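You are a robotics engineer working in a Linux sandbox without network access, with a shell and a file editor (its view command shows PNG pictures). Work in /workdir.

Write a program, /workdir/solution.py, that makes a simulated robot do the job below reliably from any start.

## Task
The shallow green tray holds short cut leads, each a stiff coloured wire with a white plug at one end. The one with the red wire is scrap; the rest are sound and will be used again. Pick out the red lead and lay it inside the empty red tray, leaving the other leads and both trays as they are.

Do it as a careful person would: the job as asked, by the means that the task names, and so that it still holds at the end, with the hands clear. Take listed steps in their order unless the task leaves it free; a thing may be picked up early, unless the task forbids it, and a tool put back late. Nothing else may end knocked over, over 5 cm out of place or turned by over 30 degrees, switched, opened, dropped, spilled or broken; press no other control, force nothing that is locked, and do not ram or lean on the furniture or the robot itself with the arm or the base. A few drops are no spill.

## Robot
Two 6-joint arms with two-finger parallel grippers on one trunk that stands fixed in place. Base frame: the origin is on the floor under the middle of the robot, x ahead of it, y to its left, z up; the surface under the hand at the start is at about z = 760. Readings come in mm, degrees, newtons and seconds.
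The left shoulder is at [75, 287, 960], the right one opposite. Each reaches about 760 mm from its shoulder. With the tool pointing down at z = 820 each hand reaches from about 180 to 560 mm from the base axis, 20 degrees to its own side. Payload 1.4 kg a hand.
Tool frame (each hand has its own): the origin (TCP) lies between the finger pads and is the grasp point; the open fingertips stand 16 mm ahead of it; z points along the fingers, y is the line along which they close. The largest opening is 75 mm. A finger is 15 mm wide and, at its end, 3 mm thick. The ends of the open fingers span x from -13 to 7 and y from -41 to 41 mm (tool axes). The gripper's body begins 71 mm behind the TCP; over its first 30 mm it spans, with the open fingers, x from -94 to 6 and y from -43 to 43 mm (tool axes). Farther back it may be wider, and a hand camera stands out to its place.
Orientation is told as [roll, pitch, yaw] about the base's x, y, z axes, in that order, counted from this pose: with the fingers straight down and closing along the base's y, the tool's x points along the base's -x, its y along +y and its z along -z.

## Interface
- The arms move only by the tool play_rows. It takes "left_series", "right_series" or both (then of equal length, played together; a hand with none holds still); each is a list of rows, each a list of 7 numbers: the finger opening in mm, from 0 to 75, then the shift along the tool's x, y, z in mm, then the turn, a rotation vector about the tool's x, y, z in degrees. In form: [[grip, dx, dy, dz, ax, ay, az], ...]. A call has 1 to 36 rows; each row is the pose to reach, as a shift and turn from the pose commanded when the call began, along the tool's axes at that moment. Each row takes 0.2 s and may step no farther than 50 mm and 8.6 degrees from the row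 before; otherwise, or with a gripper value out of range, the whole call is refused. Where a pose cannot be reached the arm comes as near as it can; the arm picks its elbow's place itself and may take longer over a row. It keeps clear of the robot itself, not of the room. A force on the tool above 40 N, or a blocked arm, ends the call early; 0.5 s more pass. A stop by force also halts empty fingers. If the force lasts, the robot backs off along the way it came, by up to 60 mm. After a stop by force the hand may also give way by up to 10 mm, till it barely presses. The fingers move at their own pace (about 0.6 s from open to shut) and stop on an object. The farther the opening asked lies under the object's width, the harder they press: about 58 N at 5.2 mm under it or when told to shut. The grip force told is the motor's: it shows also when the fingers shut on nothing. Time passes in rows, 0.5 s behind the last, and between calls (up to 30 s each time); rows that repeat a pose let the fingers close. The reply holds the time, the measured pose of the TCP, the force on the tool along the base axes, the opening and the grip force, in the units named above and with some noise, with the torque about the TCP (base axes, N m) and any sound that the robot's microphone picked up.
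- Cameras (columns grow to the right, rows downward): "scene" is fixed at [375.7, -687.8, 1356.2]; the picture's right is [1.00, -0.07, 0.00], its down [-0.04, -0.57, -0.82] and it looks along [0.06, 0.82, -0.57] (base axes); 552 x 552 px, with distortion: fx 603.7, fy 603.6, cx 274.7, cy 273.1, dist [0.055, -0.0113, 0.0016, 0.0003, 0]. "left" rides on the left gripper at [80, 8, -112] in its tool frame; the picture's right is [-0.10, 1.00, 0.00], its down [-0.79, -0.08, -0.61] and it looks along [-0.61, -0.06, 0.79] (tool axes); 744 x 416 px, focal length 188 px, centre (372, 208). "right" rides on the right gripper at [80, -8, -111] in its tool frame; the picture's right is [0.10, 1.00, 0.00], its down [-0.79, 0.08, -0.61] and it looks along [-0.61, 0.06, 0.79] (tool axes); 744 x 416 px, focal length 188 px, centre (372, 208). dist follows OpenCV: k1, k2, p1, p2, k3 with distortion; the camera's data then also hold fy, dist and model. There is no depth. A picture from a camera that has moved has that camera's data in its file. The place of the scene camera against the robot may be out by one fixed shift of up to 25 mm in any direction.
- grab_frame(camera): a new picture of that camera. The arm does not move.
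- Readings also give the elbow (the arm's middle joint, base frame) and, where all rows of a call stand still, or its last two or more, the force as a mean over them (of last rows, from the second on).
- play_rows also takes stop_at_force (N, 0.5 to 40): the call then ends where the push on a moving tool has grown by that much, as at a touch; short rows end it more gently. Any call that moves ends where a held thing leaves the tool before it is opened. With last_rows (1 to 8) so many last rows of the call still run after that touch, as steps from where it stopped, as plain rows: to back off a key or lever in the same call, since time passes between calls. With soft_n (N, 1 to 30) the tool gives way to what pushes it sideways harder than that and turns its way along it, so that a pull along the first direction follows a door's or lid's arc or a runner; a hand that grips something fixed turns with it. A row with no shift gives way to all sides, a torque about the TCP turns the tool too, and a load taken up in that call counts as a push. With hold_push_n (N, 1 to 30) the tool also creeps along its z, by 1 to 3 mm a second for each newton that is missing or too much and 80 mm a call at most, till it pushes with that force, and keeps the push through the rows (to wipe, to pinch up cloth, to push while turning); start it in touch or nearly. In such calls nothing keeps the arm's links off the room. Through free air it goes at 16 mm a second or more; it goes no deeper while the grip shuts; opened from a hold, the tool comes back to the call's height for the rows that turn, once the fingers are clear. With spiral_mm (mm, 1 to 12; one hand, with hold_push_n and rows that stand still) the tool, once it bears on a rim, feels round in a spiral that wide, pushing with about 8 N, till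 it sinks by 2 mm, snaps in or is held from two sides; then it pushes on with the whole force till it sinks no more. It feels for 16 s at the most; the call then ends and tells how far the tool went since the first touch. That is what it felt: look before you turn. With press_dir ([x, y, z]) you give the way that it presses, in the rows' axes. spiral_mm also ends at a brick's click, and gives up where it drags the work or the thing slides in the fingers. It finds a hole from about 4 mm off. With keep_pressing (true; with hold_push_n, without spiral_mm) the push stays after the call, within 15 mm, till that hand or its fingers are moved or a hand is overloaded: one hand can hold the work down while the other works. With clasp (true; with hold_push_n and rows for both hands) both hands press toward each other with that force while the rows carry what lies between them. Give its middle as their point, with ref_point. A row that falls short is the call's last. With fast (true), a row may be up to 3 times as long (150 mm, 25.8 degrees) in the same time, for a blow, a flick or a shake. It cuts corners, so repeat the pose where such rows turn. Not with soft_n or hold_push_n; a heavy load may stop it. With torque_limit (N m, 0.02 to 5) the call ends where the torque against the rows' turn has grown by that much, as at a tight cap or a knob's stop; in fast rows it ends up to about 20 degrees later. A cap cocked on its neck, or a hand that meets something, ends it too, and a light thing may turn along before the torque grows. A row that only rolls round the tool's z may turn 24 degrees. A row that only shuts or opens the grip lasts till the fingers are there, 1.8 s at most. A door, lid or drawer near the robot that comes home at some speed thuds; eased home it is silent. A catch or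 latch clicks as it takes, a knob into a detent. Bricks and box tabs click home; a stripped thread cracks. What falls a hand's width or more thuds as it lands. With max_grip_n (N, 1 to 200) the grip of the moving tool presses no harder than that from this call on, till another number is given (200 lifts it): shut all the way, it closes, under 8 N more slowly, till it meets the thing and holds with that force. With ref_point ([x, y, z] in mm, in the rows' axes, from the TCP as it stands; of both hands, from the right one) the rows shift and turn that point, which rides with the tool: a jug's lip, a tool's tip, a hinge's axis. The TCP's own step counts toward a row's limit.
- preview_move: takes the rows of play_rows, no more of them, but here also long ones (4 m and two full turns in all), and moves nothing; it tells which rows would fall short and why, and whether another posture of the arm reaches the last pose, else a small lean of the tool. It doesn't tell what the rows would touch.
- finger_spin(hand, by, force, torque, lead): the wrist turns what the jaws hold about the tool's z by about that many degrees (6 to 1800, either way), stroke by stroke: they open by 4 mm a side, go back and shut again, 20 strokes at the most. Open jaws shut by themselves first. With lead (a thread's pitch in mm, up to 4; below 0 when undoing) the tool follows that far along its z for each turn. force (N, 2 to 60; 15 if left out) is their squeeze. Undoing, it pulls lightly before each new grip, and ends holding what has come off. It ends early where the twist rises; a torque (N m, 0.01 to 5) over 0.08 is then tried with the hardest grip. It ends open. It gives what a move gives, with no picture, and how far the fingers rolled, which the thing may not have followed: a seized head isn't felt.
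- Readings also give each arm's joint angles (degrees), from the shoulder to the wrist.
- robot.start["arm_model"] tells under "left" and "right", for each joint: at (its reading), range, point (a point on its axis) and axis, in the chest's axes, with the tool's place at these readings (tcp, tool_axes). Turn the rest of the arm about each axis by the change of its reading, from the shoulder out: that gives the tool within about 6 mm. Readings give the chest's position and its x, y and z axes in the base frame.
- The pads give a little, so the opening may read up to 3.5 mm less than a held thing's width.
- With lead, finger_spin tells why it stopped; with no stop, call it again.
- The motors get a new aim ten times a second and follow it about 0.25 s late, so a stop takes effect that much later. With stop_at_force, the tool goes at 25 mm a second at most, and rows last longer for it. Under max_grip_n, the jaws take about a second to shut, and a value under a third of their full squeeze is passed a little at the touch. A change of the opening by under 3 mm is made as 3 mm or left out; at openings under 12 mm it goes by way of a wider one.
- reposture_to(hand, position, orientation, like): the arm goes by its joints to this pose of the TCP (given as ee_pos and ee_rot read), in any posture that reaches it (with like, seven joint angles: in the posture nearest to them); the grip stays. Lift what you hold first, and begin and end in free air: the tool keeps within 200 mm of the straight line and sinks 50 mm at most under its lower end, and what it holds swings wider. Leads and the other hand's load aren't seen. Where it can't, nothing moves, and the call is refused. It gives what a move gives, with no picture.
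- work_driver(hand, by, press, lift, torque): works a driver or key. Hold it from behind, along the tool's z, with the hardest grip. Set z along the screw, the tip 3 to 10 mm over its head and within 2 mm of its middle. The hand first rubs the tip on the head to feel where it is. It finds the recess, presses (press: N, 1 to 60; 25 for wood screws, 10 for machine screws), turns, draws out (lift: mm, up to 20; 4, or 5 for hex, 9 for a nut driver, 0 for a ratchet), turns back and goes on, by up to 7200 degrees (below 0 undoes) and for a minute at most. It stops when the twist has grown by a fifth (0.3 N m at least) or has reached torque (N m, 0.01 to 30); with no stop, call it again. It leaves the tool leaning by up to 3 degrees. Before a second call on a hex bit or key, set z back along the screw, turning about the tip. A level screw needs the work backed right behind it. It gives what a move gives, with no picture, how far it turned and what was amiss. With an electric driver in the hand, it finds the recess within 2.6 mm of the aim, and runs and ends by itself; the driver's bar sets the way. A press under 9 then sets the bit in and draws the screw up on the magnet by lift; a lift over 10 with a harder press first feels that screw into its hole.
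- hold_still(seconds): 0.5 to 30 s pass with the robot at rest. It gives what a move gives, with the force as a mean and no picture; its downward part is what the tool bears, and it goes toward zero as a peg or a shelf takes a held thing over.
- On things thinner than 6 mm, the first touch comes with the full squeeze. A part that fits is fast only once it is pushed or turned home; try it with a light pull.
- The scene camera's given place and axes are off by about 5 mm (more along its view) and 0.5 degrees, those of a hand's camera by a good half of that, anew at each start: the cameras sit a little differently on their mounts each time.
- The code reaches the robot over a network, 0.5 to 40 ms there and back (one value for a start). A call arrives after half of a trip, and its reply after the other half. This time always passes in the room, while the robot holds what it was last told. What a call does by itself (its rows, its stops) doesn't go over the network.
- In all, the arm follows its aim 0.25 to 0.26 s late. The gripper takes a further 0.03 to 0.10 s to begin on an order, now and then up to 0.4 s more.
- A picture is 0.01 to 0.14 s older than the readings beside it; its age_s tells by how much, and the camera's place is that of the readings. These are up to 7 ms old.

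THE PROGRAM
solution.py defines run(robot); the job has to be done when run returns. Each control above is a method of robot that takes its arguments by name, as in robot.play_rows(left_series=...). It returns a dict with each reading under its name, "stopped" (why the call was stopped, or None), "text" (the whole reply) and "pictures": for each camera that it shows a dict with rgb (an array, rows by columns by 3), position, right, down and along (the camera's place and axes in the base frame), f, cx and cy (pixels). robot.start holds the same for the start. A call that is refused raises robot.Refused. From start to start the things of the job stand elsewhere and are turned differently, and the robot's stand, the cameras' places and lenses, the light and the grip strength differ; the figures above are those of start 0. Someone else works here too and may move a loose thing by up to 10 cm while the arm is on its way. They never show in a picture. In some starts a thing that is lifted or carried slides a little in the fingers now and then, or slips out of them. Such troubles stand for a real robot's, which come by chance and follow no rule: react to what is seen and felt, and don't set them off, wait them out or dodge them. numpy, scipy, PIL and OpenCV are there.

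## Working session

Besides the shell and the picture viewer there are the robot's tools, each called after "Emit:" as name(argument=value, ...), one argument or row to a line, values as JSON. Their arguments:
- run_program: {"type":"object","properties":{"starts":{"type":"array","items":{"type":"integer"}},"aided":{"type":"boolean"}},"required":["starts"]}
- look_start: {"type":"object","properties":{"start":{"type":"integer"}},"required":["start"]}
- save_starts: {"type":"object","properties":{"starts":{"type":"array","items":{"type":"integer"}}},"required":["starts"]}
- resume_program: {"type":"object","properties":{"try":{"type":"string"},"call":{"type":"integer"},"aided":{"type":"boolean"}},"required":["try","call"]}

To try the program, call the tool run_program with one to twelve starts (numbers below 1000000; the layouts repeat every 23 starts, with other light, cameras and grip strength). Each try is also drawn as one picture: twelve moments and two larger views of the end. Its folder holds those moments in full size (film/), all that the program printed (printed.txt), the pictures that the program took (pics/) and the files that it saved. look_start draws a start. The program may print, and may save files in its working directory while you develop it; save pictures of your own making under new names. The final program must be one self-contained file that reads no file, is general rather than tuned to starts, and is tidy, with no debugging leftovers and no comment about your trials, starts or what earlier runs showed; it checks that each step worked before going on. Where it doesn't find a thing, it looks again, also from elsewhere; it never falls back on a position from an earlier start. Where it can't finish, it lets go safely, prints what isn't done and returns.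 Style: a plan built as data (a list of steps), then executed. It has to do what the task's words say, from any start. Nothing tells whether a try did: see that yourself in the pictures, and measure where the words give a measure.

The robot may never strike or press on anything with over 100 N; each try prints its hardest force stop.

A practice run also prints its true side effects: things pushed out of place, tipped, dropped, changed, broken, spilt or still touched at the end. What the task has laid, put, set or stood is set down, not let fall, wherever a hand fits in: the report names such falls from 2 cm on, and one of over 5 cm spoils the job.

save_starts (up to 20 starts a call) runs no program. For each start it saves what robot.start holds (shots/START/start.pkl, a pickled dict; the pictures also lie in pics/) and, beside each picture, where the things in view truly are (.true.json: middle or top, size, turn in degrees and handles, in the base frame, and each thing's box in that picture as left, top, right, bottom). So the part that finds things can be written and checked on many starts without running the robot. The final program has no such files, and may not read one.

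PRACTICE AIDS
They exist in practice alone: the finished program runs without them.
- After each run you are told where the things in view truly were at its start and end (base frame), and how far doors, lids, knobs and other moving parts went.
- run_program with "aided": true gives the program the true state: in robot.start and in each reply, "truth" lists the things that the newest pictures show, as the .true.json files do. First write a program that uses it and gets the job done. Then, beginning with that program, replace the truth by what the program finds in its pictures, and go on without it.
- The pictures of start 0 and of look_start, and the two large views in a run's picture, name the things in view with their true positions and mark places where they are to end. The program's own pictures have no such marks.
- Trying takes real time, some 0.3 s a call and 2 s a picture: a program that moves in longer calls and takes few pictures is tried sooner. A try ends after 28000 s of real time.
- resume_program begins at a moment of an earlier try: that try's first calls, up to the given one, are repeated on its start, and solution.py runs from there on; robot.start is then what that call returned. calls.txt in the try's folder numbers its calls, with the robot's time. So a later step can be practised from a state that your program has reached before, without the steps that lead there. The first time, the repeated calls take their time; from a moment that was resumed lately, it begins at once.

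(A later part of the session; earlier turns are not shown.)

View /workdir/dev/v.png

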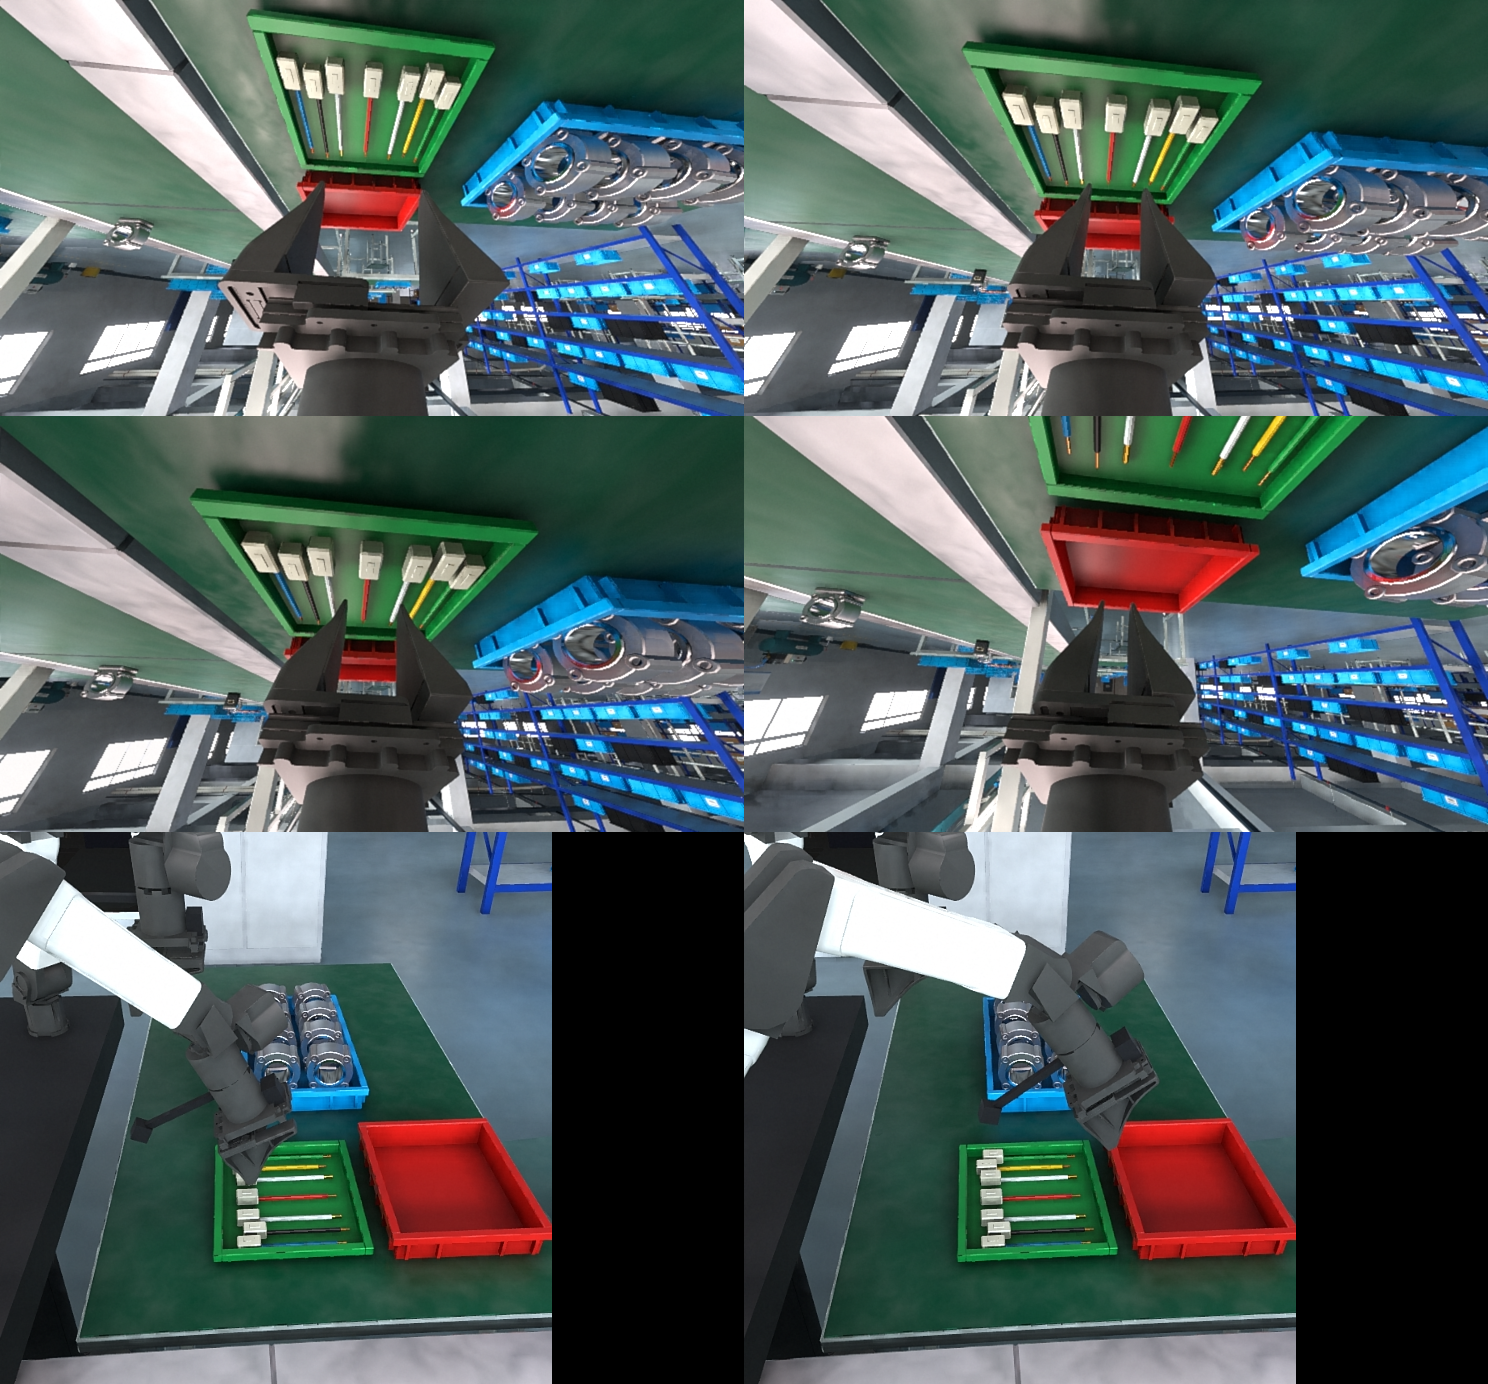

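```bash
cd /workdir; cat > solution.py <<'EOF'
import pickle, time, numpy as np
from scipy.spatial.transform import Rotation as Rot
DOWN=np.diag([-1.,1,-1])
def ori(yaw,tilt): return Rot.from_euler('ZY',[yaw,-tilt],degrees=True).as_matrix()@DOWN
def run(robot):
    log=[]
    st=robot.start
    things=st['truth']
    lead=things[0]
    c=np.array(lead['centre']); red=np.array([t for t in things if t['name']=='red reject tray'][0]['top'])
    hand='left' if red[1]>=0 else 'right'; sg=1 if hand=='left' else -1
    S={'r':st}
    def pose():
        r=S['r']; return np.array(r[hand+'_ee_pos']),Rot.from_euler('xyz',r[hand+'_ee_rot'],degrees=True).as_matrix()@DOWN
    S['p'],S['R']=pose()
    def go(p,R,grip,step=30,**kw):
        d=S['R'].T@(p-S['p']); w=Rot.from_matrix(S['R'].T@R).as_rotvec(degrees=True)
        n=int(max(1,np.ceil(np.linalg.norm(d)/step),np.ceil(np.linalg.norm(w)/6)))
        rows=[[grip,*(d*k/n),*(w*k/n)] for k in range(1,n+1)]
        rows=[[float(v) for v in r] for r in rows]
        r=robot.play_rows(**{hand+'_series':rows+[rows[-1]]},**kw); S['r']=r; S['p'],S['R']=p,R
        a,b=pose()
        print('go',p.round(1),'err',(a-p).round(1),Rot.from_matrix(b@R.T).as_rotvec(degrees=True).round(1),'F',r[hand+'_ft_force'],'gap',r[hand+'_finger_gap'],r[hand+'_finger_force'],r['stopped'],r['time_s'], r['text'][:30])
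        return r
    def snap(tag,cams=None):
        for cam in cams or [hand]:
            r=robot.grab_frame(camera=cam)
            log.append((tag,cam,{k:v for k,v in r.items()},{k:v for k,v in S['r'].items() if k!='pictures'}))
        return r
    plug=c+[-55,0,0]
    tilt=float(np.clip(20+(red[0]-620)*.15,20,38))
    R=ori(0,tilt)
    go(plug+[0,0,140],R,75); snap('h140')
    go(plug+[-5,0,80],R,32); snap('h80')
    go(plug+[-8,0,45],R,32); snap('h45',[hand,'scene'])
    go(plug+[-8,0,90],R,16); snap('up90')
    sh=np.array([60,300*sg,0]); u=red-sh; u[2]=0; d=np.linalg.norm(u); u/=d
    R=ori(np.degrees(np.arctan2(u[1],u[0]))*.5,tilt)
    p=sh+u*min(d-150,500); p[2]=870
    go(p,R,16); snap('red0')
    p=sh+u*min(d-60,470+4*tilt); p[2]=850
    go(p,R,16); snap('red1',[hand,'scene'])
    pickle.dump(log,open('log.pkl','wb'))
EOF
```

```text
(no output)
```

Emit:
run_program(
  starts=[1,3,5,6,8,10,16,17,19,22],
  aided=true,
)

```text
start 1: the program ran to its end; ended at 9 s after 14 calls; force stops 0; side effects: none; picture: runs/004_start1/film.png
truly, at the start (base frame, mm): stiff lead middle [364.0, 50.0, 772.0], turned 0.0 degrees; red reject tray top [673.0, 66.0, 764.0], turned 48.0 degrees; stiff lead middle [369.0, 137.0, 772.0], turned 0.0 degrees; stiff lead middle [359.0, 114.0, 772.0], turned 0.0 degrees; crimped lead middle [364.0, 90.0, 772.0], turned 0.0 degrees; crimped lead tray middle [364.0, 50.0, 770.0], turned 0.0 degrees; crimped lead middle [364.0, 10.0, 772.0], turned 0.0 degrees; stiff lead middle [364.0, -37.0, 772.0], turned 0.0 degrees; stiff lead middle [372.0, -14.0, 772.0], turned 0.0 degrees; gearbox casting middle [370.0, 324.0, 809.0], turned 87.0 degrees; gearbox casting middle [460.0, 321.0, 809.0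], turned 84.0 degrees; gearbox casting middle [371.0, 409.0, 809.0], turned 93.0 degrees; gearbox casting middle [458.0, 408.0, 809.0], turned 85.0 degrees; tray middle [414.0, 450.0, 782.0], turned 90.0 degrees; gearbox casting middle [369.0, 493.0, 809.0], turned 86.0 degrees; red reject tray middle [673.0, 66.0, 782.0], turned 48.0 degrees
truly, at the end (base frame, mm): stiff lead middle [364.0, 50.0, 772.0], turned 0.0 degrees; red reject tray top [673.0, 66.0, 764.0], turned 48.0 degrees; red reject tray middle [673.0, 66.0, 782.0], turned 48.0 degrees; stiff lead middle [364.0, -37.0, 772.0], turned 0.0 degrees; stiff lead middle [372.0, -14.0, 772.0], turned 0.0 degrees; crimped lead middle [364.0, 10.0, 772.0], turned 0.0 degrees; crimped lead tray middle [364.0, 50.0, 770.0], turned 0.0 degrees; gearbox casting middle [460.0, 321.0, 809.0], turned 84.0 degrees; stiff lead middle [369.0, 137.0, 772.0], turned 0.0 degrees; crimped lead middle [364.0, 90.0, 772.0], turned 0.0 degrees; stiff lead middle [359.0, 114.0, 772.0], turned 0.0 degrees; gearbox casting middle [370.0, 324.0, 809.0], turned 87.0 degrees; gearbox casting middle [458.0, 408.0, 809.0], turned 85.0 degrees; gearbox casting middle [371.0, 409.0, 809.0], turned 93.0 degrees; tray middle [414.0, 450.0, 782.0], turned 90.0 degrees; gearbox casting middle [460.0, 492.0, 809.0], turned 90.0 degrees
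go [309.  50. 912.] err [ 1.5 -1.7  2.2] [-0.4  0.   0. ] F [1.0, -1.4, 1.4] gap 74.9 0.1 None 1.8 time_s: 1.8
left_ee_pos: [310.
go [304.  50. 852.] err [ 0.7 -1.5  4.4] [-0.4  0.1 -0.2] F [1.7, -2.1, 0.2] gap 32.2 0.0 None 3.2 time_s: 3.2
left_ee_pos: [304.
go [301.  50. 817.] err [ 1.  -2.5  4.8] [-0.5  0.  -0.3] F [0.7, 0.4, 2.0] gap 32.2 0.1 None 4.3 time_s: 4.3
left_ee_pos: [302.
go [301.  50. 862.] err [-2.2  2.1 -4.6] [ 0.3  0.8 -0.1] F [1.2, -0.9, -2.8] gap 16.4 0.0 None 5.6 time_s: 5.6
left_ee_pos: [298.
go [527.1 121.7 870. ] err [-0.1  0.1  1.9] [-0.2 -0.8  0.4] F [-5.9, 2.0, -1.0] gap 16.4 0.0 None 8.0 time_s: 8.0
left_ee_pos: [527.
go [603.5  92.5 850. ] err [ 0.3 -0.4  6.2] [-0.  -0.6  0.1] F [-9.9, 3.0, -0.8] gap 16.4 0.0 None 9.3 time_s: 9.3
left_ee_pos: [603.

start 3: the program ran to its end; ended at 9 s after 14 calls; force stops 0; side effects: none; picture: runs/004_start3/film.png
truly, at the start (base frame, mm): stiff lead middle [450.0, -161.0, 772.0], turned 0.0 degrees; red reject tray top [677.0, -186.0, 764.0], turned -89.0 degrees; gearbox casting middle [456.0, 113.0, 809.0], turned 87.0 degrees; stiff lead middle [455.0, -74.0, 772.0], turned 0.0 degrees; stiff lead middle [450.0, -248.0, 772.0], turned 0.0 degrees; crimped lead middle [450.0, -201.0, 772.0], turned 0.0 degrees; stiff lead middle [458.0, -225.0, 772.0], turned 0.0 degrees; stiff lead middle [445.0, -97.0, 772.0], turned 0.0 degrees; gearbox casting middle [457.0, 198.0, 809.0], turned 93.0 degrees; crimped lead middle [450.0, -121.0, 772.0], turned 0.0 degrees; crimped lead tray middle [450.0, -161.0, 770.0], turned 0.0 degrees; gearbox casting middle [546.0, 110.0, 809.0], turned 84.0 degrees; gearbox casting middle [455.0, 282.0, 809.0], turned 86.0 degrees;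 gearbox casting middle [544.0, 197.0, 809.0], turned 85.0 degrees; tray middle [500.0, 239.0, 782.0], turned 90.0 degrees; gearbox casting middle [546.0, 281.0, 809.0], turned 90.0 degrees
truly, at the end (base frame, mm): stiff lead middle [450.0, -161.0, 772.0], turned 0.0 degrees; red reject tray top [677.0, -186.0, 764.0], turned -89.0 degrees; red reject tray middle [677.0, -186.0, 782.0], turned -89.0 degrees; crimped lead tray middle [450.0, -161.0, 770.0], turned 0.0 degrees; stiff lead middle [458.0, -225.0, 772.0], turned 0.0 degrees; crimped lead middle [450.0, -201.0, 772.0], turned 0.0 degrees; stiff lead middle [450.0, -248.0, 772.0], turned 0.0 degrees; crimped lead middle [450.0, -121.0, 772.0], turned 0.0 degrees; gearbox casting middle [456.0, 113.0, 809.0], turned 87.0 degrees; stiff lead middle [445.0, -97.0, 772.0], turned 0.0 degrees; stiff lead middle [455.0, -74.0, 772.0], turned 0.0 degrees; gearbox casting middle [457.0, 198.0, 809.0], turned 93.0 degrees; gearbox casting middle [546.0, 110.0, 809.0], turned 84.0 degrees; gearbox casting middle [455.0, 282.0, 809.0], turned 86.0 degrees; gearbox casting middle [544.0, 197.0, 809.0], turned 85.0 degrees; tray middle [500.0, 239.0, 782.0], turned 90.0 degrees
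go [ 395. -161.  912.] err [ 1.1 -1.4  5.9] [ 0.7 -0.4  0.2] F [-0.9, -0.1, 2.4] gap 75.1 0.0 None 1.8 time_s: 1.8
left_ee_pos: [272.
go [ 390. -161.  852.] err [ 0.5 -1.   5.7] [ 0.4 -0.2  0. ] F [0.5, -0.5, 1.5] gap 32.4 0.1 None 3.1 time_s: 3.1
left_ee_pos: [272.
go [ 387. -161.  817.] err [ 0.8 -0.1  5.2] [ 0.4 -0.1  0.2] F [0.8, -0.5, 1.2] gap 32.4 0.0 None 4.3 time_s: 4.3
left_ee_pos: [272.
go [ 387. -161.  862.] err [-1.5 -1.5 -4.5] [-0.2  0.6  0.2] F [0.6, -0.1, -1.1] gap 16.4 0.0 None 5.5 time_s: 5.5
left_ee_pos: [272.
go [ 529.5 -213.3  870. ] err [-2.7  0.3  3.4] [-0.  -0.5 -0.3] F [-4.6, -0.3, 0.1] gap 16.4 0.1 None 7.4 time_s: 7.4
left_ee_pos: [272.
go [ 618.  -196.9  850. ] err [-0.1  1.7  5.9] [ 0.  -0.4 -0.1] F [-7.0, -1.5, 0.0] gap 16.4 0.0 None 9.0 time_s: 9.0
left_ee_pos: [272.

start 5: the program ran to its end; ended at 9 s after 14 calls; force stops 0; side effects: none; picture: runs/004_start5/film.png
truly, at the start (base frame, mm): stiff lead middle [319.0, 0.0, 772.0], turned 0.0 degrees; red reject tray top [590.0, -32.0, 764.0], turned -95.0 degrees; stiff lead middle [324.0, 87.0, 772.0], turned 0.0 degrees; gearbox casting middle [325.0, 274.0, 809.0], turned 87.0 degrees; stiff lead middle [314.0, 64.0, 772.0], turned 0.0 degrees; crimped lead middle [319.0, 40.0, 772.0], turned 0.0 degrees; stiff lead middle [319.0, -87.0, 772.0], turned 0.0 degrees; gearbox casting middle [415.0, 271.0, 809.0], turned 84.0 degrees; stiff lead middle [327.0, -64.0, 772.0], turned 0.0 degrees; crimped lead middle [319.0, -40.0, 772.0], turned 0.0 degrees; crimped lead tray middle [319.0, 0.0, 770.0], turned 0.0 degrees; gearbox casting middle [326.0, 359.0, 809.0], turned 93.0 degrees; gearbox casting middle [413.0, 358.0, 809.0], turned 85.0 degrees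; tray middle [369.0, 400.0, 782.0], turned 90.0 degrees; gearbox casting middle [324.0, 443.0, 809.0], turned 86.0 degrees; gearbox casting middle [415.0, 442.0, 809.0], turned 90.0 degrees
truly, at the end (base frame, mm): stiff lead middle [319.0, 0.0, 772.0], turned 0.0 degrees; red reject tray top [590.0, -32.0, 764.0], turned -95.0 degrees; red reject tray middle [590.0, -32.0, 782.0], turned -95.0 degrees; stiff lead middle [324.0, 87.0, 772.0], turned 0.0 degrees; gearbox casting middle [325.0, 274.0, 809.0], turned 87.0 degrees; stiff lead middle [314.0, 64.0, 772.0], turned 0.0 degrees; crimped lead middle [319.0, 40.0, 772.0], turned 0.0 degrees; gearbox casting middle [415.0, 271.0, 809.0], turned 84.0 degrees; crimped lead tray middle [319.0, 0.0, 770.0], turned 0.0 degrees; crimped lead middle [319.0, -40.0, 772.0], turned 0.0 degrees; gearbox casting middle [326.0, 359.0, 809.0], turned 93.0 degrees; stiff lead middle [327.0, -64.0, 772.0], turned 0.0 degrees; stiff lead middle [319.0, -87.0, 772.0], turned 0.0 degrees; gearbox casting middle [413.0, 358.0, 809.0], turned 85.0 degrees; tray middle [369.0, 400.0, 782.0], turned 90.0 degrees; gearbox casting middle [324.0, 443.0, 809.0], turned 86.0 degrees
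go [264.   0. 912.] err [-1.7  0.1  4.1] [0.6 0.2 0. ] F [1.2, -0.4, 0.3] gap 75.0 0.1 None 1.8 time_s: 1.8
left_ee_pos: [302.
go [259.   0. 852.] err [ 3.9  3.1 23.3] [ 1.5 -0.3  0.1] F [0.4, 1.2, 2.7] gap 32.5 0.1 None 2.9 time_s: 2.9
left_ee_pos: [302.
go [256.   0. 817.] err [ 6.8  3.2 58.3] [ 1.5 -0.3  0.1] F [-0.1, 0.6, 1.4] gap 32.5 0.1 None 3.6 time_s: 3.6
left_ee_pos: [302.
go [256.   0. 862.] err [ 3.1 -3.5 45.4] [-0.7  0.9  0.2] F [0.8, -0.7, -1.7] gap 16.5 0.1 None 4.8 time_s: 4.8
left_ee_pos: [302.
go [456.1 -99.7 870. ] err [ 2.4 -1.5 52.2] [ 0.  -0.8 -0.3] F [-4.1, -1.6, -0.9] gap 16.5 0.1 None 7.1 time_s: 7.1
left_ee_pos: [302.
go [536.5 -59.1 850. ] err [ 5.4 -2.4 56.5] [-0.3 -1.  -0.2] F [-12.4, -6.5, -2.8] gap 16.5 0.0 None 8.7 time_s: 8.7
left_ee_pos: [302.

start 6: the program ran to its end; ended at 8 s after 14 calls; force stops 0; side effects: none; picture: runs/004_start6/film.png
truly, at the start (base frame, mm): stiff lead middle [450.0, 47.0, 772.0], turned 0.0 degrees; red reject tray top [721.0, 11.0, 764.0], turned 90.0 degrees; stiff lead middle [445.0, 111.0, 772.0], turned 0.0 degrees; stiff lead middle [455.0, 134.0, 772.0], turned 0.0 degrees; crimped lead middle [450.0, 87.0, 772.0], turned 0.0 degrees; crimped lead middle [450.0, 7.0, 772.0], turned 0.0 degrees; crimped lead tray middle [450.0, 47.0, 770.0], turned 0.0 degrees; stiff lead middle [458.0, -17.0, 772.0], turned 0.0 degrees; stiff lead middle [450.0, -40.0, 772.0], turned 0.0 degrees; gearbox casting middle [456.0, 321.0, 809.0], turned 87.0 degrees; gearbox casting middle [546.0, 318.0, 809.0], turned 84.0 degrees; gearbox casting middle [457.0, 406.0, 809.0], turned 93.0 degrees; gearbox casting middle [544.0, 405.0, 809.0], turned 85.0 degrees; tray middle [500.0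, 447.0, 782.0], turned 90.0 degrees; gearbox casting middle [455.0, 490.0, 809.0], turned 86.0 degrees
truly, at the end (base frame, mm): stiff lead middle [450.0, 47.0, 772.0], turned 0.0 degrees; red reject tray top [721.0, 11.0, 764.0], turned 90.0 degrees; red reject tray middle [721.0, 11.0, 782.0], turned 90.0 degrees; crimped lead tray middle [450.0, 47.0, 770.0], turned 0.0 degrees; crimped lead middle [450.0, 87.0, 772.0], turned 0.0 degrees; stiff lead middle [455.0, 134.0, 772.0], turned 0.0 degrees; crimped lead middle [450.0, 7.0, 772.0], turned 0.0 degrees; stiff lead middle [458.0, -17.0, 772.0], turned 0.0 degrees; stiff lead middle [445.0, 111.0, 772.0], turned 0.0 degrees; stiff lead middle [450.0, -40.0, 772.0], turned 0.0 degrees; gearbox casting middle [546.0, 318.0, 809.0], turned 84.0 degrees; gearbox casting middle [456.0, 321.0, 809.0], turned 87.0 degrees; gearbox casting middle [544.0, 405.0, 809.0], turned 85.0 degrees; gearbox casting middle [457.0, 406.0, 809.0], turned 93.0 degrees; tray middle [500.0, 447.0, 782.0], turned 90.0 degrees; gearbox casting middle [546.0, 489.0, 809.0], turned 90.0 degrees
go [395.  47. 912.] err [-10.5  10.   10.9] [-0.6  4.6 -0.2] F [1.9, -0.1, 2.0] gap 74.9 0.1 None 1.8 time_s: 1.8
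left_ee_pos: [384.
go [390.  47. 852.] err [-12.   10.2  32.9] [-0.6  4.4 -0.4] F [0.8, -0.5, 2.0] gap 31.7 0.0 None 2.9 time_s: 2.9
left_ee_pos: [378.
go [387.  47. 817.] err [-9.  10.2 67.9] [-0.6  4.5 -0.4] F [0.6, 1.0, 1.8] gap 31.7 0.0 None 3.7 time_s: 3.7
left_ee_pos: [378.
go [387.  47. 862.] err [-10.2  12.   42.7] [ 0.4  5.7 -0.1] F [1.0, 0.2, -1.7] gap 15.8 0.1 None 4.7 time_s: 4.7
left_ee_pos: [376.
go [518.1  99.7 870. ] err [-7.6 10.3 42. ] [-0.3  4.4  0.3] F [-5.4, 3.1, -0.9] gap 15.8 0.0 None 6.4 time_s: 6.4
left_ee_pos: [510.
go [619.5  55.4 850. ] err [-10.1  10.4  34.2] [-0.3  4.4  0.2] F [-4.7, 2.2, 0.8] gap 15.8 0.0 None 8.0 time_s: 8.0
left_ee_pos: [609.

start 8: the program ran to its end; ended at 9 s after 14 calls; force stops 0; side effects: none; picture: runs/004_start8/film.png
truly, at the start (base frame, mm): stiff lead middle [500.0, 139.0, 772.0], turned 0.0 degrees; red reject tray top [765.0, 151.0, 764.0], turned 100.0 degrees; stiff lead middle [495.0, 203.0, 772.0], turned 0.0 degrees; stiff lead middle [500.0, 52.0, 772.0], turned 0.0 degrees; crimped lead middle [500.0, 179.0, 772.0], turned 0.0 degrees; stiff lead middle [505.0, 226.0, 772.0], turned 0.0 degrees; stiff lead middle [508.0, 75.0, 772.0], turned 0.0 degrees; crimped lead middle [500.0, 99.0, 772.0], turned 0.0 degrees; crimped lead tray middle [500.0, 139.0, 770.0], turned 0.0 degrees; gearbox casting middle [506.0, 413.0, 809.0], turned 87.0 degrees; gearbox casting middle [507.0, 498.0, 809.0], turned 93.0 degrees; gearbox casting middle [596.0, 410.0, 809.0], turned 84.0 degrees
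truly, at the end (base frame, mm): stiff lead middle [500.0, 139.0, 772.0], turned 0.0 degrees; red reject tray top [765.0, 151.0, 764.0], turned 100.0 degrees; red reject tray middle [765.0, 151.0, 782.0], turned 100.0 degrees; crimped lead tray middle [500.0, 139.0, 770.0], turned 0.0 degrees; crimped lead middle [500.0, 179.0, 772.0], turned 0.0 degrees; stiff lead middle [505.0, 226.0, 772.0], turned 0.0 degrees; stiff lead middle [495.0, 203.0, 772.0], turned 0.0 degrees; stiff lead middle [508.0, 75.0, 772.0], turned 0.0 degrees; stiff lead middle [500.0, 52.0, 772.0], turned 0.0 degrees; gearbox casting middle [596.0, 410.0, 809.0], turned 84.0 degrees; gearbox casting middle [506.0, 413.0, 809.0], turned 87.0 degrees; gearbox casting middle [594.0, 497.0, 809.0], turned 85.0 degrees; gearbox casting middle [507.0, 498.0, 809.0], turned 93.0 degrees; tray middle [550.0, 539.0, 782.0], turned 90.0 degrees; gearbox casting middle [596.0, 581.0, 809.0], turned 90.0 degrees; gearbox casting middle [505.0, 582.0, 809.0], turned 86.0 degrees
go [445. 139. 912.] err [ 0.7 -0.4  5. ] [-0.7 -0.2  0. ] F [-0.5, -0.1, 1.6] gap 75.0 0.0 None 2.1 time_s: 2.1
left_ee_pos: [445.
go [440. 139. 852.] err [ 2.6 -0.7  6.3] [-0.2 -0.3  0. ] F [-0.4, 0.6, 2.6] gap 32.5 0.1 None 3.5 time_s: 3.5
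left_ee_pos: [442.
go [437. 139. 817.] err [ 2.3 -1.   5.5] [-0.2 -0.3 -0.1] F [-0.9, 0.3, 2.6] gap 32.5 0.1 None 4.6 time_s: 4.6
left_ee_pos: [439.
go [437. 139. 862.] err [-2.2  1.7 -5.8] [ 0.3  0.6 -0.2] F [-0.5, 0.7, -2.1] gap 16.6 0.1 None 5.8 time_s: 5.8
left_ee_pos: [434.
go [549.2 196.6 870. ] err [ 0.1 -0.7  3.7] [-0.2 -0.6  0.1] F [-1.8, -0.5, -0.5] gap 16.6 0.1 None 7.5 time_s: 7.5
left_ee_pos: [549.
go [668.6 171.4 850. ] err [ 0.6 -1.2  6.2] [-0.3 -1.   0.2] F [-10.1, 2.3, -1.5] gap 16.6 0.1 None 9.2 time_s: 9.2
left_ee_pos: [669.

start 10: the program ran to its end; ended at 9 s after 14 calls; force stops 0; side effects: none; picture: runs/004_start10/film.png
truly, at the start (base frame, mm): stiff lead middle [457.0, 50.0, 772.0], turned 0.0 degrees; red reject tray top [743.0, 72.0, 764.0], turned 106.0 degrees; gearbox casting middle [463.0, 324.0, 809.0], turned 87.0 degrees; stiff lead middle [462.0, 137.0, 772.0], turned 0.0 degrees; stiff lead middle [452.0, 114.0, 772.0], turned 0.0 degrees; crimped lead middle [457.0, 90.0, 772.0], turned 0.0 degrees; stiff lead middle [457.0, -37.0, 772.0], turned 0.0 degrees; stiff lead middle [465.0, -14.0, 772.0], turned 0.0 degrees; gearbox casting middle [464.0, 409.0, 809.0], turned 93.0 degrees; crimped lead middle [457.0, 10.0, 772.0], turned 0.0 degrees; gearbox casting middle [553.0, 321.0, 809.0], turned 84.0 degrees; crimped lead tray middle [457.0, 50.0, 770.0], turned 0.0 degrees; gearbox casting middle [551.0, 408.0, 809.0], turned 85.0 degrees; gearbox casting middle [462.0, 493.0, 809.0], turned 86.0 degrees; tray middle [507.0, 450.0, 782.0], turned 90.0 degrees; gearbox casting middle [553.0, 492.0, 809.0], turned 90.0 degrees
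truly, at the end (base frame, mm): stiff lead middle [457.0, 50.0, 772.0], turned 0.0 degrees; red reject tray top [743.0, 72.0, 764.0], turned 106.0 degrees; red reject tray middle [743.0, 72.0, 782.0], turned 106.0 degrees; crimped lead tray middle [457.0, 50.0, 770.0], turned 0.0 degrees; gearbox casting middle [553.0, 321.0, 809.0], turned 84.0 degrees; stiff lead middle [462.0, 137.0, 772.0], turned 0.0 degrees; crimped lead middle [457.0, 90.0, 772.0], turned 0.0 degrees; stiff lead middle [452.0, 114.0, 772.0], turned 0.0 degrees; crimped lead middle [457.0, 10.0, 772.0], turned 0.0 degrees; stiff lead middle [465.0, -14.0, 772.0], turned 0.0 degrees; stiff lead middle [457.0, -37.0, 772.0], turned 0.0 degrees; gearbox casting middle [463.0, 324.0, 809.0], turned 87.0 degrees; gearbox casting middle [551.0, 408.0, 809.0], turned 85.0 degrees; gearbox casting middle [464.0, 409.0, 809.0], turned 93.0 degrees; tray middle [507.0, 450.0, 782.0], turned 90.0 degrees; gearbox casting middle [553.0, 492.0, 809.0], turned 90.0 degrees
go [402.  50. 912.] err [-5.4 10.4  7.9] [-0.1  2.2 -0.4] F [-1.4, 1.2, 0.3] gap 74.9 0.1 None 2.0 time_s: 2.0
left_ee_pos: [396.
go [397.  50. 852.] err [-5.4 11.7  7.1] [-0.5  2.2 -0.3] F [-2.2, 3.9, 0.7] gap 31.7 0.0 None 3.3 time_s: 3.3
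left_ee_pos: [391.
go [394.  50. 817.] err [-8.7 10.6  7.4] [-0.4  2.4 -0.2] F [1.2, -0.2, 2.3] gap 31.7 0.1 None 4.4 time_s: 4.4
left_ee_pos: [385.
go [394.  50. 862.] err [-9.6 13.3 -1.3] [ 0.2  3.1 -0.1] F [-0.8, 0.6, -1.9] gap 15.5 0.0 None 5.6 time_s: 5.6
left_ee_pos: [384.
go [534.3 141.7 870. ] err [-8.1 12.1  1. ] [-0.   2.   0.4] F [-3.5, 1.6, 0.0] gap 15.5 0.1 None 7.5 time_s: 7.5
left_ee_pos: [526.
go [650. 103. 850.] err [-7.4 11.9 -2.2] [-0.   1.8  0.4] F [-11.8, 4.1, -0.6] gap 15.5 0.0 None 9.3 time_s: 9.3
left_ee_pos: [642.

start 16: the program ran to its end; ended at 9 s after 14 calls; force stops 0; side effects: none; picture: runs/004_start16/film.png
truly, at the start (base frame, mm): stiff lead middle [349.0, -50.0, 772.0], turned 0.0 degrees; red reject tray top [613.0, -74.0, 764.0], turned -57.0 degrees; stiff lead middle [354.0, 37.0, 772.0], turned 0.0 degrees; stiff lead middle [344.0, 14.0, 772.0], turned 0.0 degrees; gearbox casting middle [355.0, 224.0, 809.0], turned 87.0 degrees; stiff lead middle [349.0, -137.0, 772.0], turned 0.0 degrees; crimped lead middle [349.0, -10.0, 772.0], turned 0.0 degrees; stiff lead middle [357.0, -114.0, 772.0], turned 0.0 degrees; crimped lead middle [349.0, -90.0, 772.0], turned 0.0 degrees; gearbox casting middle [445.0, 221.0, 809.0], turned 84.0 degrees; crimped lead tray middle [349.0, -50.0, 770.0], turned 0.0 degrees; gearbox casting middle [356.0, 309.0, 809.0], turned 93.0 degrees; gearbox casting middle [443.0, 308.0, 809.0], turned 85.0 degrees; tray middle [399.0, 350.0, 782.0], turned 90.0 degrees; gearbox casting middle [354.0, 393.0, 809.0], turned 86.0 degrees; gearbox casting middle [445.0, 392.0, 809.0], turned 90.0 degrees
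truly, at the end (base frame, mm): stiff lead middle [349.0, -50.0, 772.0], turned 0.0 degrees; red reject tray top [613.0, -74.0, 764.0], turned -57.0 degrees; red reject tray middle [613.0, -74.0, 782.0], turned -57.0 degrees; stiff lead middle [354.0, 37.0, 772.0], turned 0.0 degrees; stiff lead middle [344.0, 14.0, 772.0], turned 0.0 degrees; gearbox casting middle [355.0, 224.0, 809.0], turned 87.0 degrees; crimped lead middle [349.0, -10.0, 772.0], turned 0.0 degrees; gearbox casting middle [445.0, 221.0, 809.0], turned 84.0 degrees; crimped lead tray middle [349.0, -50.0, 770.0], turned 0.0 degrees; crimped lead middle [349.0, -90.0, 772.0], turned 0.0 degrees; stiff lead middle [357.0, -114.0, 772.0], turned 0.0 degrees; gearbox casting middle [356.0, 309.0, 809.0], turned 93.0 degrees; stiff lead middle [349.0, -137.0, 772.0], turned 0.0 degrees; gearbox casting middle [443.0, 308.0, 809.0], turned 85.0 degrees; tray middle [399.0, 350.0, 782.0], turned 90.0 degrees; gearbox casting middle [354.0, 393.0, 809.0], turned 86.0 degrees
go [294. -50. 912.] err [-2.6 -2.4 -0.1] [-0.   0.2  0.3] F [-0.4, -1.4, 0.0] gap 75.0 0.0 None 2.2 time_s: 2.2
left_ee_pos: [322.
go [289. -50. 852.] err [ 1.7  0.7 14.1] [ 0.4 -0.1  0. ] F [1.1, 0.1, 1.2] gap 32.0 0.0 None 3.4 time_s: 3.4
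left_ee_pos: [322.
go [286. -50. 817.] err [ 4.7  0.7 49.1] [ 0.4 -0.1  0. ] F [0.4, 0.6, 0.8] gap 32.0 0.1 None 4.2 time_s: 4.2
left_ee_pos: [322.
go [286. -50. 862.] err [ 1.2 -2.7 39.1] [-0.5  0.4  0.1] F [-0.2, -1.8, -2.4] gap 16.0 0.1 None 5.4 time_s: 5.4
left_ee_pos: [322.
go [ 474.1 -130.7  870. ] err [ 2.3  1.3 47.7] [ 0.2 -0.7 -0.4] F [-6.5, -2.5, -1.5] gap 16.0 0.1 None 7.6 time_s: 7.6
left_ee_pos: [322.
go [557.5 -96.7 850. ] err [ 0.5  0.8 46.5] [-0.1 -0.3 -0.1] F [-12.0, -4.4, -2.4] gap 16.0 0.1 None 9.1 time_s: 9.1
left_ee_pos: [322.

start 17: the program ran to its end; ended at 9 s after 14 calls; force stops 0; side effects: none; picture: runs/004_start17/film.png
truly, at the start (base frame, mm): stiff lead middle [450.0, 196.0, 772.0], turned 0.0 degrees; red reject tray top [711.0, 212.0, 764.0], turned -77.0 degrees; stiff lead middle [450.0, 109.0, 772.0], turned 0.0 degrees; stiff lead middle [445.0, 260.0, 772.0], turned 0.0 degrees; crimped lead middle [450.0, 236.0, 772.0], turned 0.0 degrees; stiff lead middle [455.0, 283.0, 772.0], turned 0.0 degrees; stiff lead middle [458.0, 132.0, 772.0], turned 0.0 degrees; crimped lead middle [450.0, 156.0, 772.0], turned 0.0 degrees; crimped lead tray middle [450.0, 196.0, 770.0], turned 0.0 degrees; gearbox casting middle [456.0, 470.0, 809.0], turned 87.0 degrees; gearbox casting middle [546.0, 467.0, 809.0], turned 84.0 degrees; gearbox casting middle [457.0, 555.0, 809.0], turned 93.0 degrees; gearbox casting middle [544.0, 554.0, 809.0], turned 85.0 degrees
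truly, at the end (base frame, mm): stiff lead middle [450.0, 196.0, 772.0], turned 0.0 degrees; red reject tray top [711.0, 212.0, 764.0], turned -77.0 degrees; red reject tray middle [711.0, 212.0, 782.0], turned -77.0 degrees; crimped lead tray middle [450.0, 196.0, 770.0], turned 0.0 degrees; crimped lead middle [450.0, 236.0, 772.0], turned 0.0 degrees; stiff lead middle [455.0, 283.0, 772.0], turned 0.0 degrees; stiff lead middle [445.0, 260.0, 772.0], turned 0.0 degrees; stiff lead middle [458.0, 132.0, 772.0], turned 0.0 degrees; crimped lead middle [450.0, 156.0, 772.0], turned 0.0 degrees; stiff lead middle [450.0, 109.0, 772.0], turned 0.0 degrees; gearbox casting middle [546.0, 467.0, 809.0], turned 84.0 degrees; gearbox casting middle [456.0, 470.0, 809.0], turned 87.0 degrees; gearbox casting middle [544.0, 554.0, 809.0], turned 85.0 degrees; gearbox casting middle [457.0, 555.0, 809.0], turned 93.0 degrees; tray middle [500.0, 596.0, 782.0], turned 90.0 degrees; gearbox casting middle [546.0, 638.0, 809.0], turned 90.0 degrees
go [395. 196. 912.] err [ 0.7 -0.4  3.5] [-0.1 -0.4  0. ] F [0.3, 1.8, 2.3] gap 75.0 0.1 None 1.9 time_s: 1.9
left_ee_pos: [395.
go [390. 196. 852.] err [2.6 0.8 5.3] [ 0.  -0.2  0.1] F [0.1, 0.7, 1.4] gap 32.1 0.0 None 3.3 time_s: 3.3
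left_ee_pos: [392.
go [387. 196. 817.] err [2.7 0.3 4.2] [-0.1 -0.3  0. ] F [-0.7, 0.9, 1.8] gap 32.1 0.0 None 4.5 time_s: 4.5
left_ee_pos: [389.
go [387. 196. 862.] err [-2.4 -0.1 -5. ] [ 0.1  0.3 -0.2] F [0.2, 0.0, -1.9] gap 16.2 0.1 None 5.6 time_s: 5.6
left_ee_pos: [384.
go [555.5 233.  870. ] err [ 0.5 -2.6  4. ] [ 0.1 -0.8  0.2] F [-2.1, -0.9, -0.2] gap 16.2 0.0 None 7.5 time_s: 7.5
left_ee_pos: [556.
go [651.5 220.  850. ] err [-0.9 -1.2  3.8] [ 0.1 -0.6  0.3] F [-10.7, 1.1, -1.0] gap 16.2 0.0 None 9.1 time_s: 9.1
left_ee_pos: [650.

start 19: the program ran to its end; ended at 9 s after 14 calls; force stops 0; side effects: none; picture: runs/004_start19/film.png
truly, at the start (base frame, mm): stiff lead middle [450.0, -23.0, 772.0], turned 0.0 degrees; red reject tray top [683.0, -54.0, 764.0], turned 0.0 degrees; stiff lead middle [455.0, 64.0, 772.0], turned 0.0 degrees; stiff lead middle [445.0, 41.0, 772.0], turned 0.0 degrees; stiff lead middle [450.0, -110.0, 772.0], turned 0.0 degrees; crimped lead middle [450.0, 17.0, 772.0], turned 0.0 degrees; stiff lead middle [458.0, -87.0, 772.0], turned 0.0 degrees; crimped lead middle [450.0, -63.0, 772.0], turned 0.0 degrees; gearbox casting middle [456.0, 251.0, 809.0], turned 87.0 degrees; crimped lead tray middle [450.0, -23.0, 770.0], turned 0.0 degrees; gearbox casting middle [546.0, 248.0, 809.0], turned 84.0 degrees; gearbox casting middle [457.0, 336.0, 809.0], turned 93.0 degrees; gearbox casting middle [544.0, 335.0, 809.0], turned 85.0 degrees; tray middle [500.0, 377.0, 782.0], turned 90.0 degrees; gearbox casting middle [455.0, 420.0, 809.0], turned 86.0 degrees; gearbox casting middle [546.0, 419.0, 809.0], turned 90.0 degrees
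truly, at the end (base frame, mm): stiff lead middle [450.0, -23.0, 772.0], turned 0.0 degrees; red reject tray top [683.0, -54.0, 764.0], turned 0.0 degrees; red reject tray middle [683.0, -54.0, 782.0], turned 0.0 degrees; crimped lead tray middle [450.0, -23.0, 770.0], turned 0.0 degrees; stiff lead middle [458.0, -87.0, 772.0], turned 0.0 degrees; stiff lead middle [450.0, -110.0, 772.0], turned 0.0 degrees; stiff lead middle [455.0, 64.0, 772.0], turned 0.0 degrees; crimped lead middle [450.0, -63.0, 772.0], turned 0.0 degrees; stiff lead middle [445.0, 41.0, 772.0], turned 0.0 degrees; crimped lead middle [450.0, 17.0, 772.0], turned 0.0 degrees; gearbox casting middle [456.0, 251.0, 809.0], turned 87.0 degrees; gearbox casting middle [546.0, 248.0, 809.0], turned 84.0 degrees; gearbox casting middle [457.0, 336.0, 809.0], turned 93.0 degrees; gearbox casting middle [544.0, 335.0, 809.0], turned 85.0 degrees; tray middle [500.0, 377.0, 782.0], turned 90.0 degrees; gearbox casting middle [455.0, 420.0, 809.0], turned 86.0 degrees
go [395. -23. 912.] err [-15.1 -24.5   7.9] [-0.3  5.1 -0.3] F [-1.2, -3.9, 0.2] gap 75.0 0.1 None 1.8 time_s: 1.8
left_ee_pos: [320.
go [390. -23. 852.] err [-16.2 -16.7  13.9] [0.3 4.4 0.3] F [0.3, -0.2, 1.7] gap 32.4 0.0 None 3.1 time_s: 3.1
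left_ee_pos: [320.
go [387. -23. 817.] err [-13.2 -16.7  48.9] [0.3 4.4 0.3] F [0.3, -1.0, 2.3] gap 32.4 0.1 None 3.9 time_s: 3.9
left_ee_pos: [320.
go [387. -23. 862.] err [-12.8 -18.   36.2] [-0.4  5.1  0.2] F [-0.3, -0.3, -1.9] gap 16.3 0.0 None 5.0 time_s: 5.0
left_ee_pos: [320.
go [ 525.1 -116.4  870. ] err [-12.3 -18.9  36.2] [ 0.4  3.8 -0.5] F [-4.9, -1.6, -1.2] gap 16.3 0.0 None 7.0 time_s: 7.0
left_ee_pos: [320.
go [606.7 -84.1 850. ] err [-13.9 -20.1  28.6] [ 0.3  4.  -0.4] F [-10.5, -4.1, -2.2] gap 16.3 0.1 None 8.5 time_s: 8.5
left_ee_pos: [320.

start 22: the program ran to its end; ended at 6 s after 14 calls; force stops 0; side effects: none; picture: runs/004_start22/film.png
truly, at the start (base frame, mm): stiff lead middle [400.0, -4.0, 772.0], turned 0.0 degrees; red reject tray top [654.0, -43.0, 764.0], turned -74.0 degrees; stiff lead middle [405.0, 83.0, 772.0], turned 0.0 degrees; stiff lead middle [395.0, 60.0, 772.0], turned 0.0 degrees; crimped lead middle [400.0, 36.0, 772.0], turned 0.0 degrees; stiff lead middle [400.0, -91.0, 772.0], turned 0.0 degrees; stiff lead middle [408.0, -68.0, 772.0], turned 0.0 degrees; crimped lead tray middle [400.0, -4.0, 770.0], turned 0.0 degrees; crimped lead middle [400.0, -44.0, 772.0], turned 0.0 degrees; gearbox casting middle [406.0, 270.0, 809.0], turned 87.0 degrees; gearbox casting middle [496.0, 267.0, 809.0], turned 84.0 degrees; gearbox casting middle [407.0, 355.0, 809.0], turned 93.0 degrees; gearbox casting middle [494.0, 354.0, 809.0], turned 85.0 degrees; tray middle [450.0, 396.0, 782.0], turned 90.0 degrees; gearbox casting middle [405.0, 439.0, 809.0], turned 86.0 degrees; red reject tray middle [654.0, -43.0, 782.0], turned -74.0 degrees
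truly, at the end (base frame, mm): stiff lead middle [400.0, -4.0, 772.0], turned 0.0 degrees; red reject tray top [654.0, -43.0, 764.0], turned -74.0 degrees; crimped lead middle [400.0, -44.0, 772.0], turned 0.0 degrees; stiff lead middle [408.0, -68.0, 772.0], turned 0.0 degrees; stiff lead middle [400.0, -91.0, 772.0], turned 0.0 degrees; crimped lead tray middle [400.0, -4.0, 770.0], turned 0.0 degrees; crimped lead middle [400.0, 36.0, 772.0], turned 0.0 degrees; stiff lead middle [395.0, 60.0, 772.0], turned 0.0 degrees; stiff lead middle [405.0, 83.0, 772.0], turned 0.0 degrees; gearbox casting middle [406.0, 270.0, 809.0], turned 87.0 degrees; gearbox casting middle [496.0, 267.0, 809.0], turned 84.0 degrees; gearbox casting middle [407.0, 355.0, 809.0], turned 93.0 degrees; red reject tray middle [654.0, -43.0, 782.0], turned -74.0 degrees; gearbox casting middle [494.0, 354.0, 809.0], turned 85.0 degrees; tray middle [450.0, 396.0, 782.0], turned 90.0 degrees; gearbox casting middle [405.0, 439.0, 809.0], turned 86.0 degrees
go [345.  -4. 912.] err [ -3.3 -17.9   5.2] [-0.2  2.6  0.3] F [-3.2, -3.7, -0.9] gap 75.0 0.1 None 1.9 time_s: 1.9
left_ee_pos: [318.
go [340.  -4. 852.] err [  1.5 -15.3  37.2] [0.8 1.7 0.4] F [0.8, 0.6, 2.3] gap 32.2 0.1 None 2.9 time_s: 2.9
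left_ee_pos: [318.
go [337.  -4. 817.] err [  4.5 -15.3  72.2] [0.8 1.7 0.4] F [-0.3, 0.7, 1.9] gap 32.2 0.2 None 3.7 time_s: 3.7
left_ee_pos: [318.
go [337.  -4. 862.] err [  2.6 -18.2  60.7] [-0.6  3.1  0.2] F [1.1, 2.4, -2.3] gap 16.2 0.1 None 4.8 time_s: 4.8
left_ee_pos: [318.
go [ 516.3 -102.6  870. ] err [-163.7   71.7   56.1] [ -1.    2.7 -10.9] F [-1.4, -1.8, -1.1] gap 16.2 0.0 None 5.6 time_s: 5.6
left_ee_pos: [318.
go [583.5 -73.5 850. ] err [-230.9   42.5   76.2] [ -1.    2.7 -10.9] F [-1.9, 0.4, -1.2] gap 16.2 0.1 None 6.3 time_s: 6.3
left_ee_pos: [318.
```

```bash
cd /workdir; python3 -c "
import pickle
from PIL import Image
W=Image.new('RGB',(552*3,552))
base=None
for i,s in enumerate([3,5,16,6,19,22]):
    L=pickle.load(open(f'runs/004_start{s}/log.pkl','rb'))
    for tag,cam,fr,r in L:
        if base is None: base=set(k.split('_',1)[-1].replace('right ','').replace('left ','') for k in r)
        ex={k:v for k,v in r.items() if k.split('_',1)[-1].replace('right ','').replace('left ','') not in base}
        if ex and cam!='scene': print(s,tag,ex)
        if cam=='scene' and tag=='h45' and s in (5,6,22): W.paste(Image.fromarray(fr['pictures']['scene']['rgb']),(552*[5,6,22].index(s),0))
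W.save('dev/v.png')
"
```

```text
5 h80 {'right hand out of reach, approached as far as the arm can': 'row 3 (row 3: the arm would meet the other arm; short by 15.0 mm and 0.0 degrees)'}
5 h45 {'right hand out of reach, approached as far as the arm can': 'row 1 (row 1: the arm would meet the other arm; short by 18.0 mm and 0.0 degrees)'}
16 h80 {'right hand out of reach, approached as far as the arm can': 'row 3 (row 3: the arm would meet the other arm; short by 10.0 mm and 0.0 degrees)'}
16 h45 {'right hand out of reach, approached as far as the arm can': 'row 1 (row 1: the arm would meet the other arm; short by 17.0 mm and 0.0 degrees)'}
6 h140 {'left hand out of reach, approached as far as the arm can': 'row 6 (row 6: the arm would meet the other arm; short by 17.0 mm and 5.0 degrees)'}
6 h80 {'left hand out of reach, approached as far as the arm can': 'row 3 (row 3: the arm would meet the other arm; short by 20.0 mm and 0.0 degrees)'}
6 h45 {'left hand out of reach, approached as far as the arm can': 'row 1 (row 1: the arm would meet the other arm; short by 18.0 mm and 0.0 degrees)'}
6 up90 {'left hand out of reach, approached as far as the arm can': 'row 2 (row 2: the arm would meet the other arm; short by 11.0 mm and 0.0 degrees)'}
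19 h140 {'right hand out of reach, approached as far as the arm can': 'row 6 (row 6: the arm would meet the other arm; short by 23.0 mm and 4.0 degrees)', 'the right forearm leant on something, up to 6 N': ''}
19 h45 {'right hand out of reach, approached as far as the arm can': 'row 1 (row 1: the arm would meet the other arm; short by 17.0 mm and 0.0 degrees)'}
22 h140 {'right hand out of reach, approached as far as the arm can': 'row 7 (row 7: the arm would meet the other arm; short by 17.0 mm and 2.0 degrees)'}
22 h80 {'right hand out of reach, approached as far as the arm can': 'row 2 (row 2: the arm would meet the other arm; short by 8.0 mm and 0.0 degrees)'}
22 h45 {'right hand out of reach, approached as far as the arm can': 'row 1 (row 1: the arm would meet the other arm; short by 19.0 mm and 0.0 degrees)'}
22 red0 {'right hand out of reach, approached as far as the arm can': 'row 1 (row 1: the arm would meet the other arm; short by 12.0 mm and 1.0 degrees)'}
22 red1 {'right hand out of reach, approached as far as the arm can': 'row 1 (row 1: the arm would meet the other arm; short by 26.0 mm and 0.0 degrees)'}
```

View /workdir/dev/v.png

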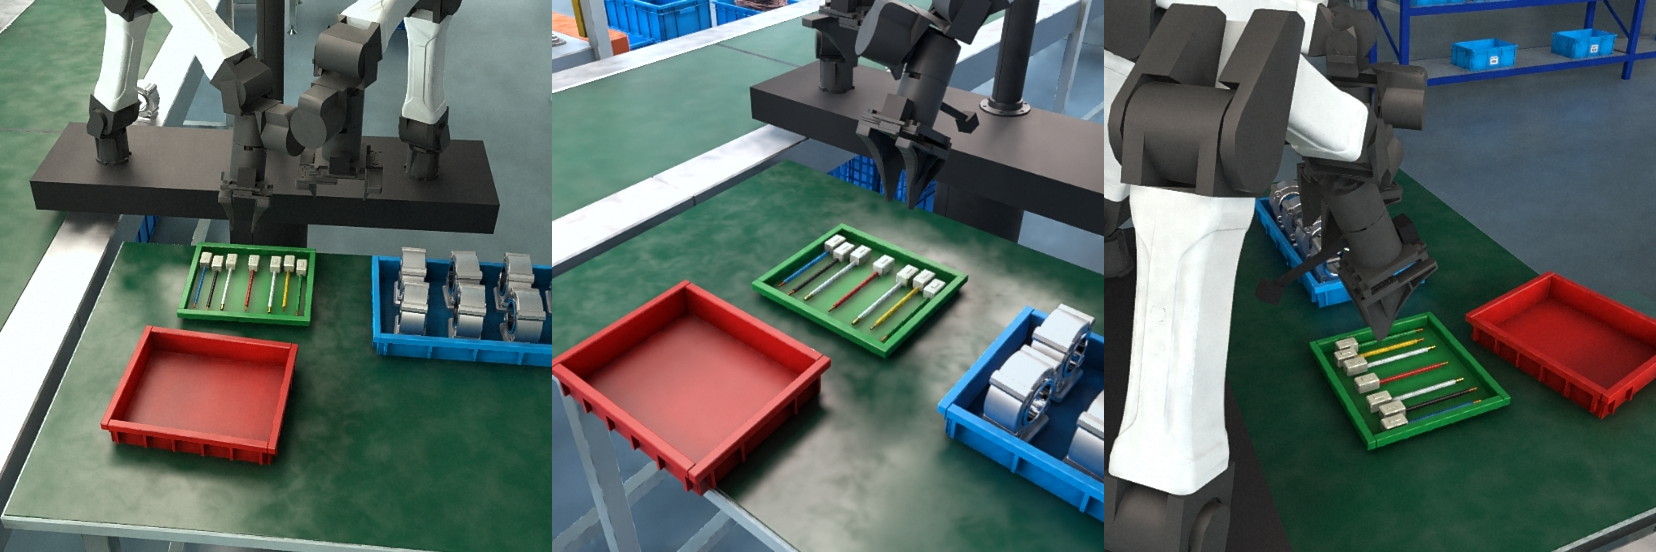

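```bash
cd /workdir; cat > dev/feat.py <<'EOF'
import pickle, numpy as np, cv2
from PIL import Image
ims=[]
for s,tag,c in [(17,'h140',0),(8,'h80',0),(10,'h45',0),(22,'h140',0),(3,'red0',0),(8,'red1',0)]:
    L=pickle.load(open(f'runs/004_start{s}/log.pkl','rb'))
    for t,cam,fr,r in L:
        if t==tag and cam!='scene':
            rgb=fr['pictures'][cam]['rgb'][:280,130:630]; f=rgb.astype(np.float32)
            R,G,B=f[...,0],f[...,1],f[...,2]
            g=np.clip((G-np.maximum(R,B))*2.5,0,255); 
            if 'red' in tag: g=np.clip((R-np.maximum(G,B))*1.5,0,255)
            g2=np.clip((np.log(G+8)-np.log(B+8))*220,0,255)
            if 'red' in tag: g2=np.clip((np.log(R+8)-np.log(G+8))*120,0,255)
            ims.append(np.hstack([rgb]+[np.repeat(a[...,None],3,2).astype(np.uint8) for a in (g,g2)]))
Image.fromarray(np.vstack(ims)).save('dev/v.png')
EOF
python3 dev/feat.py
```

```text
(no output)
```

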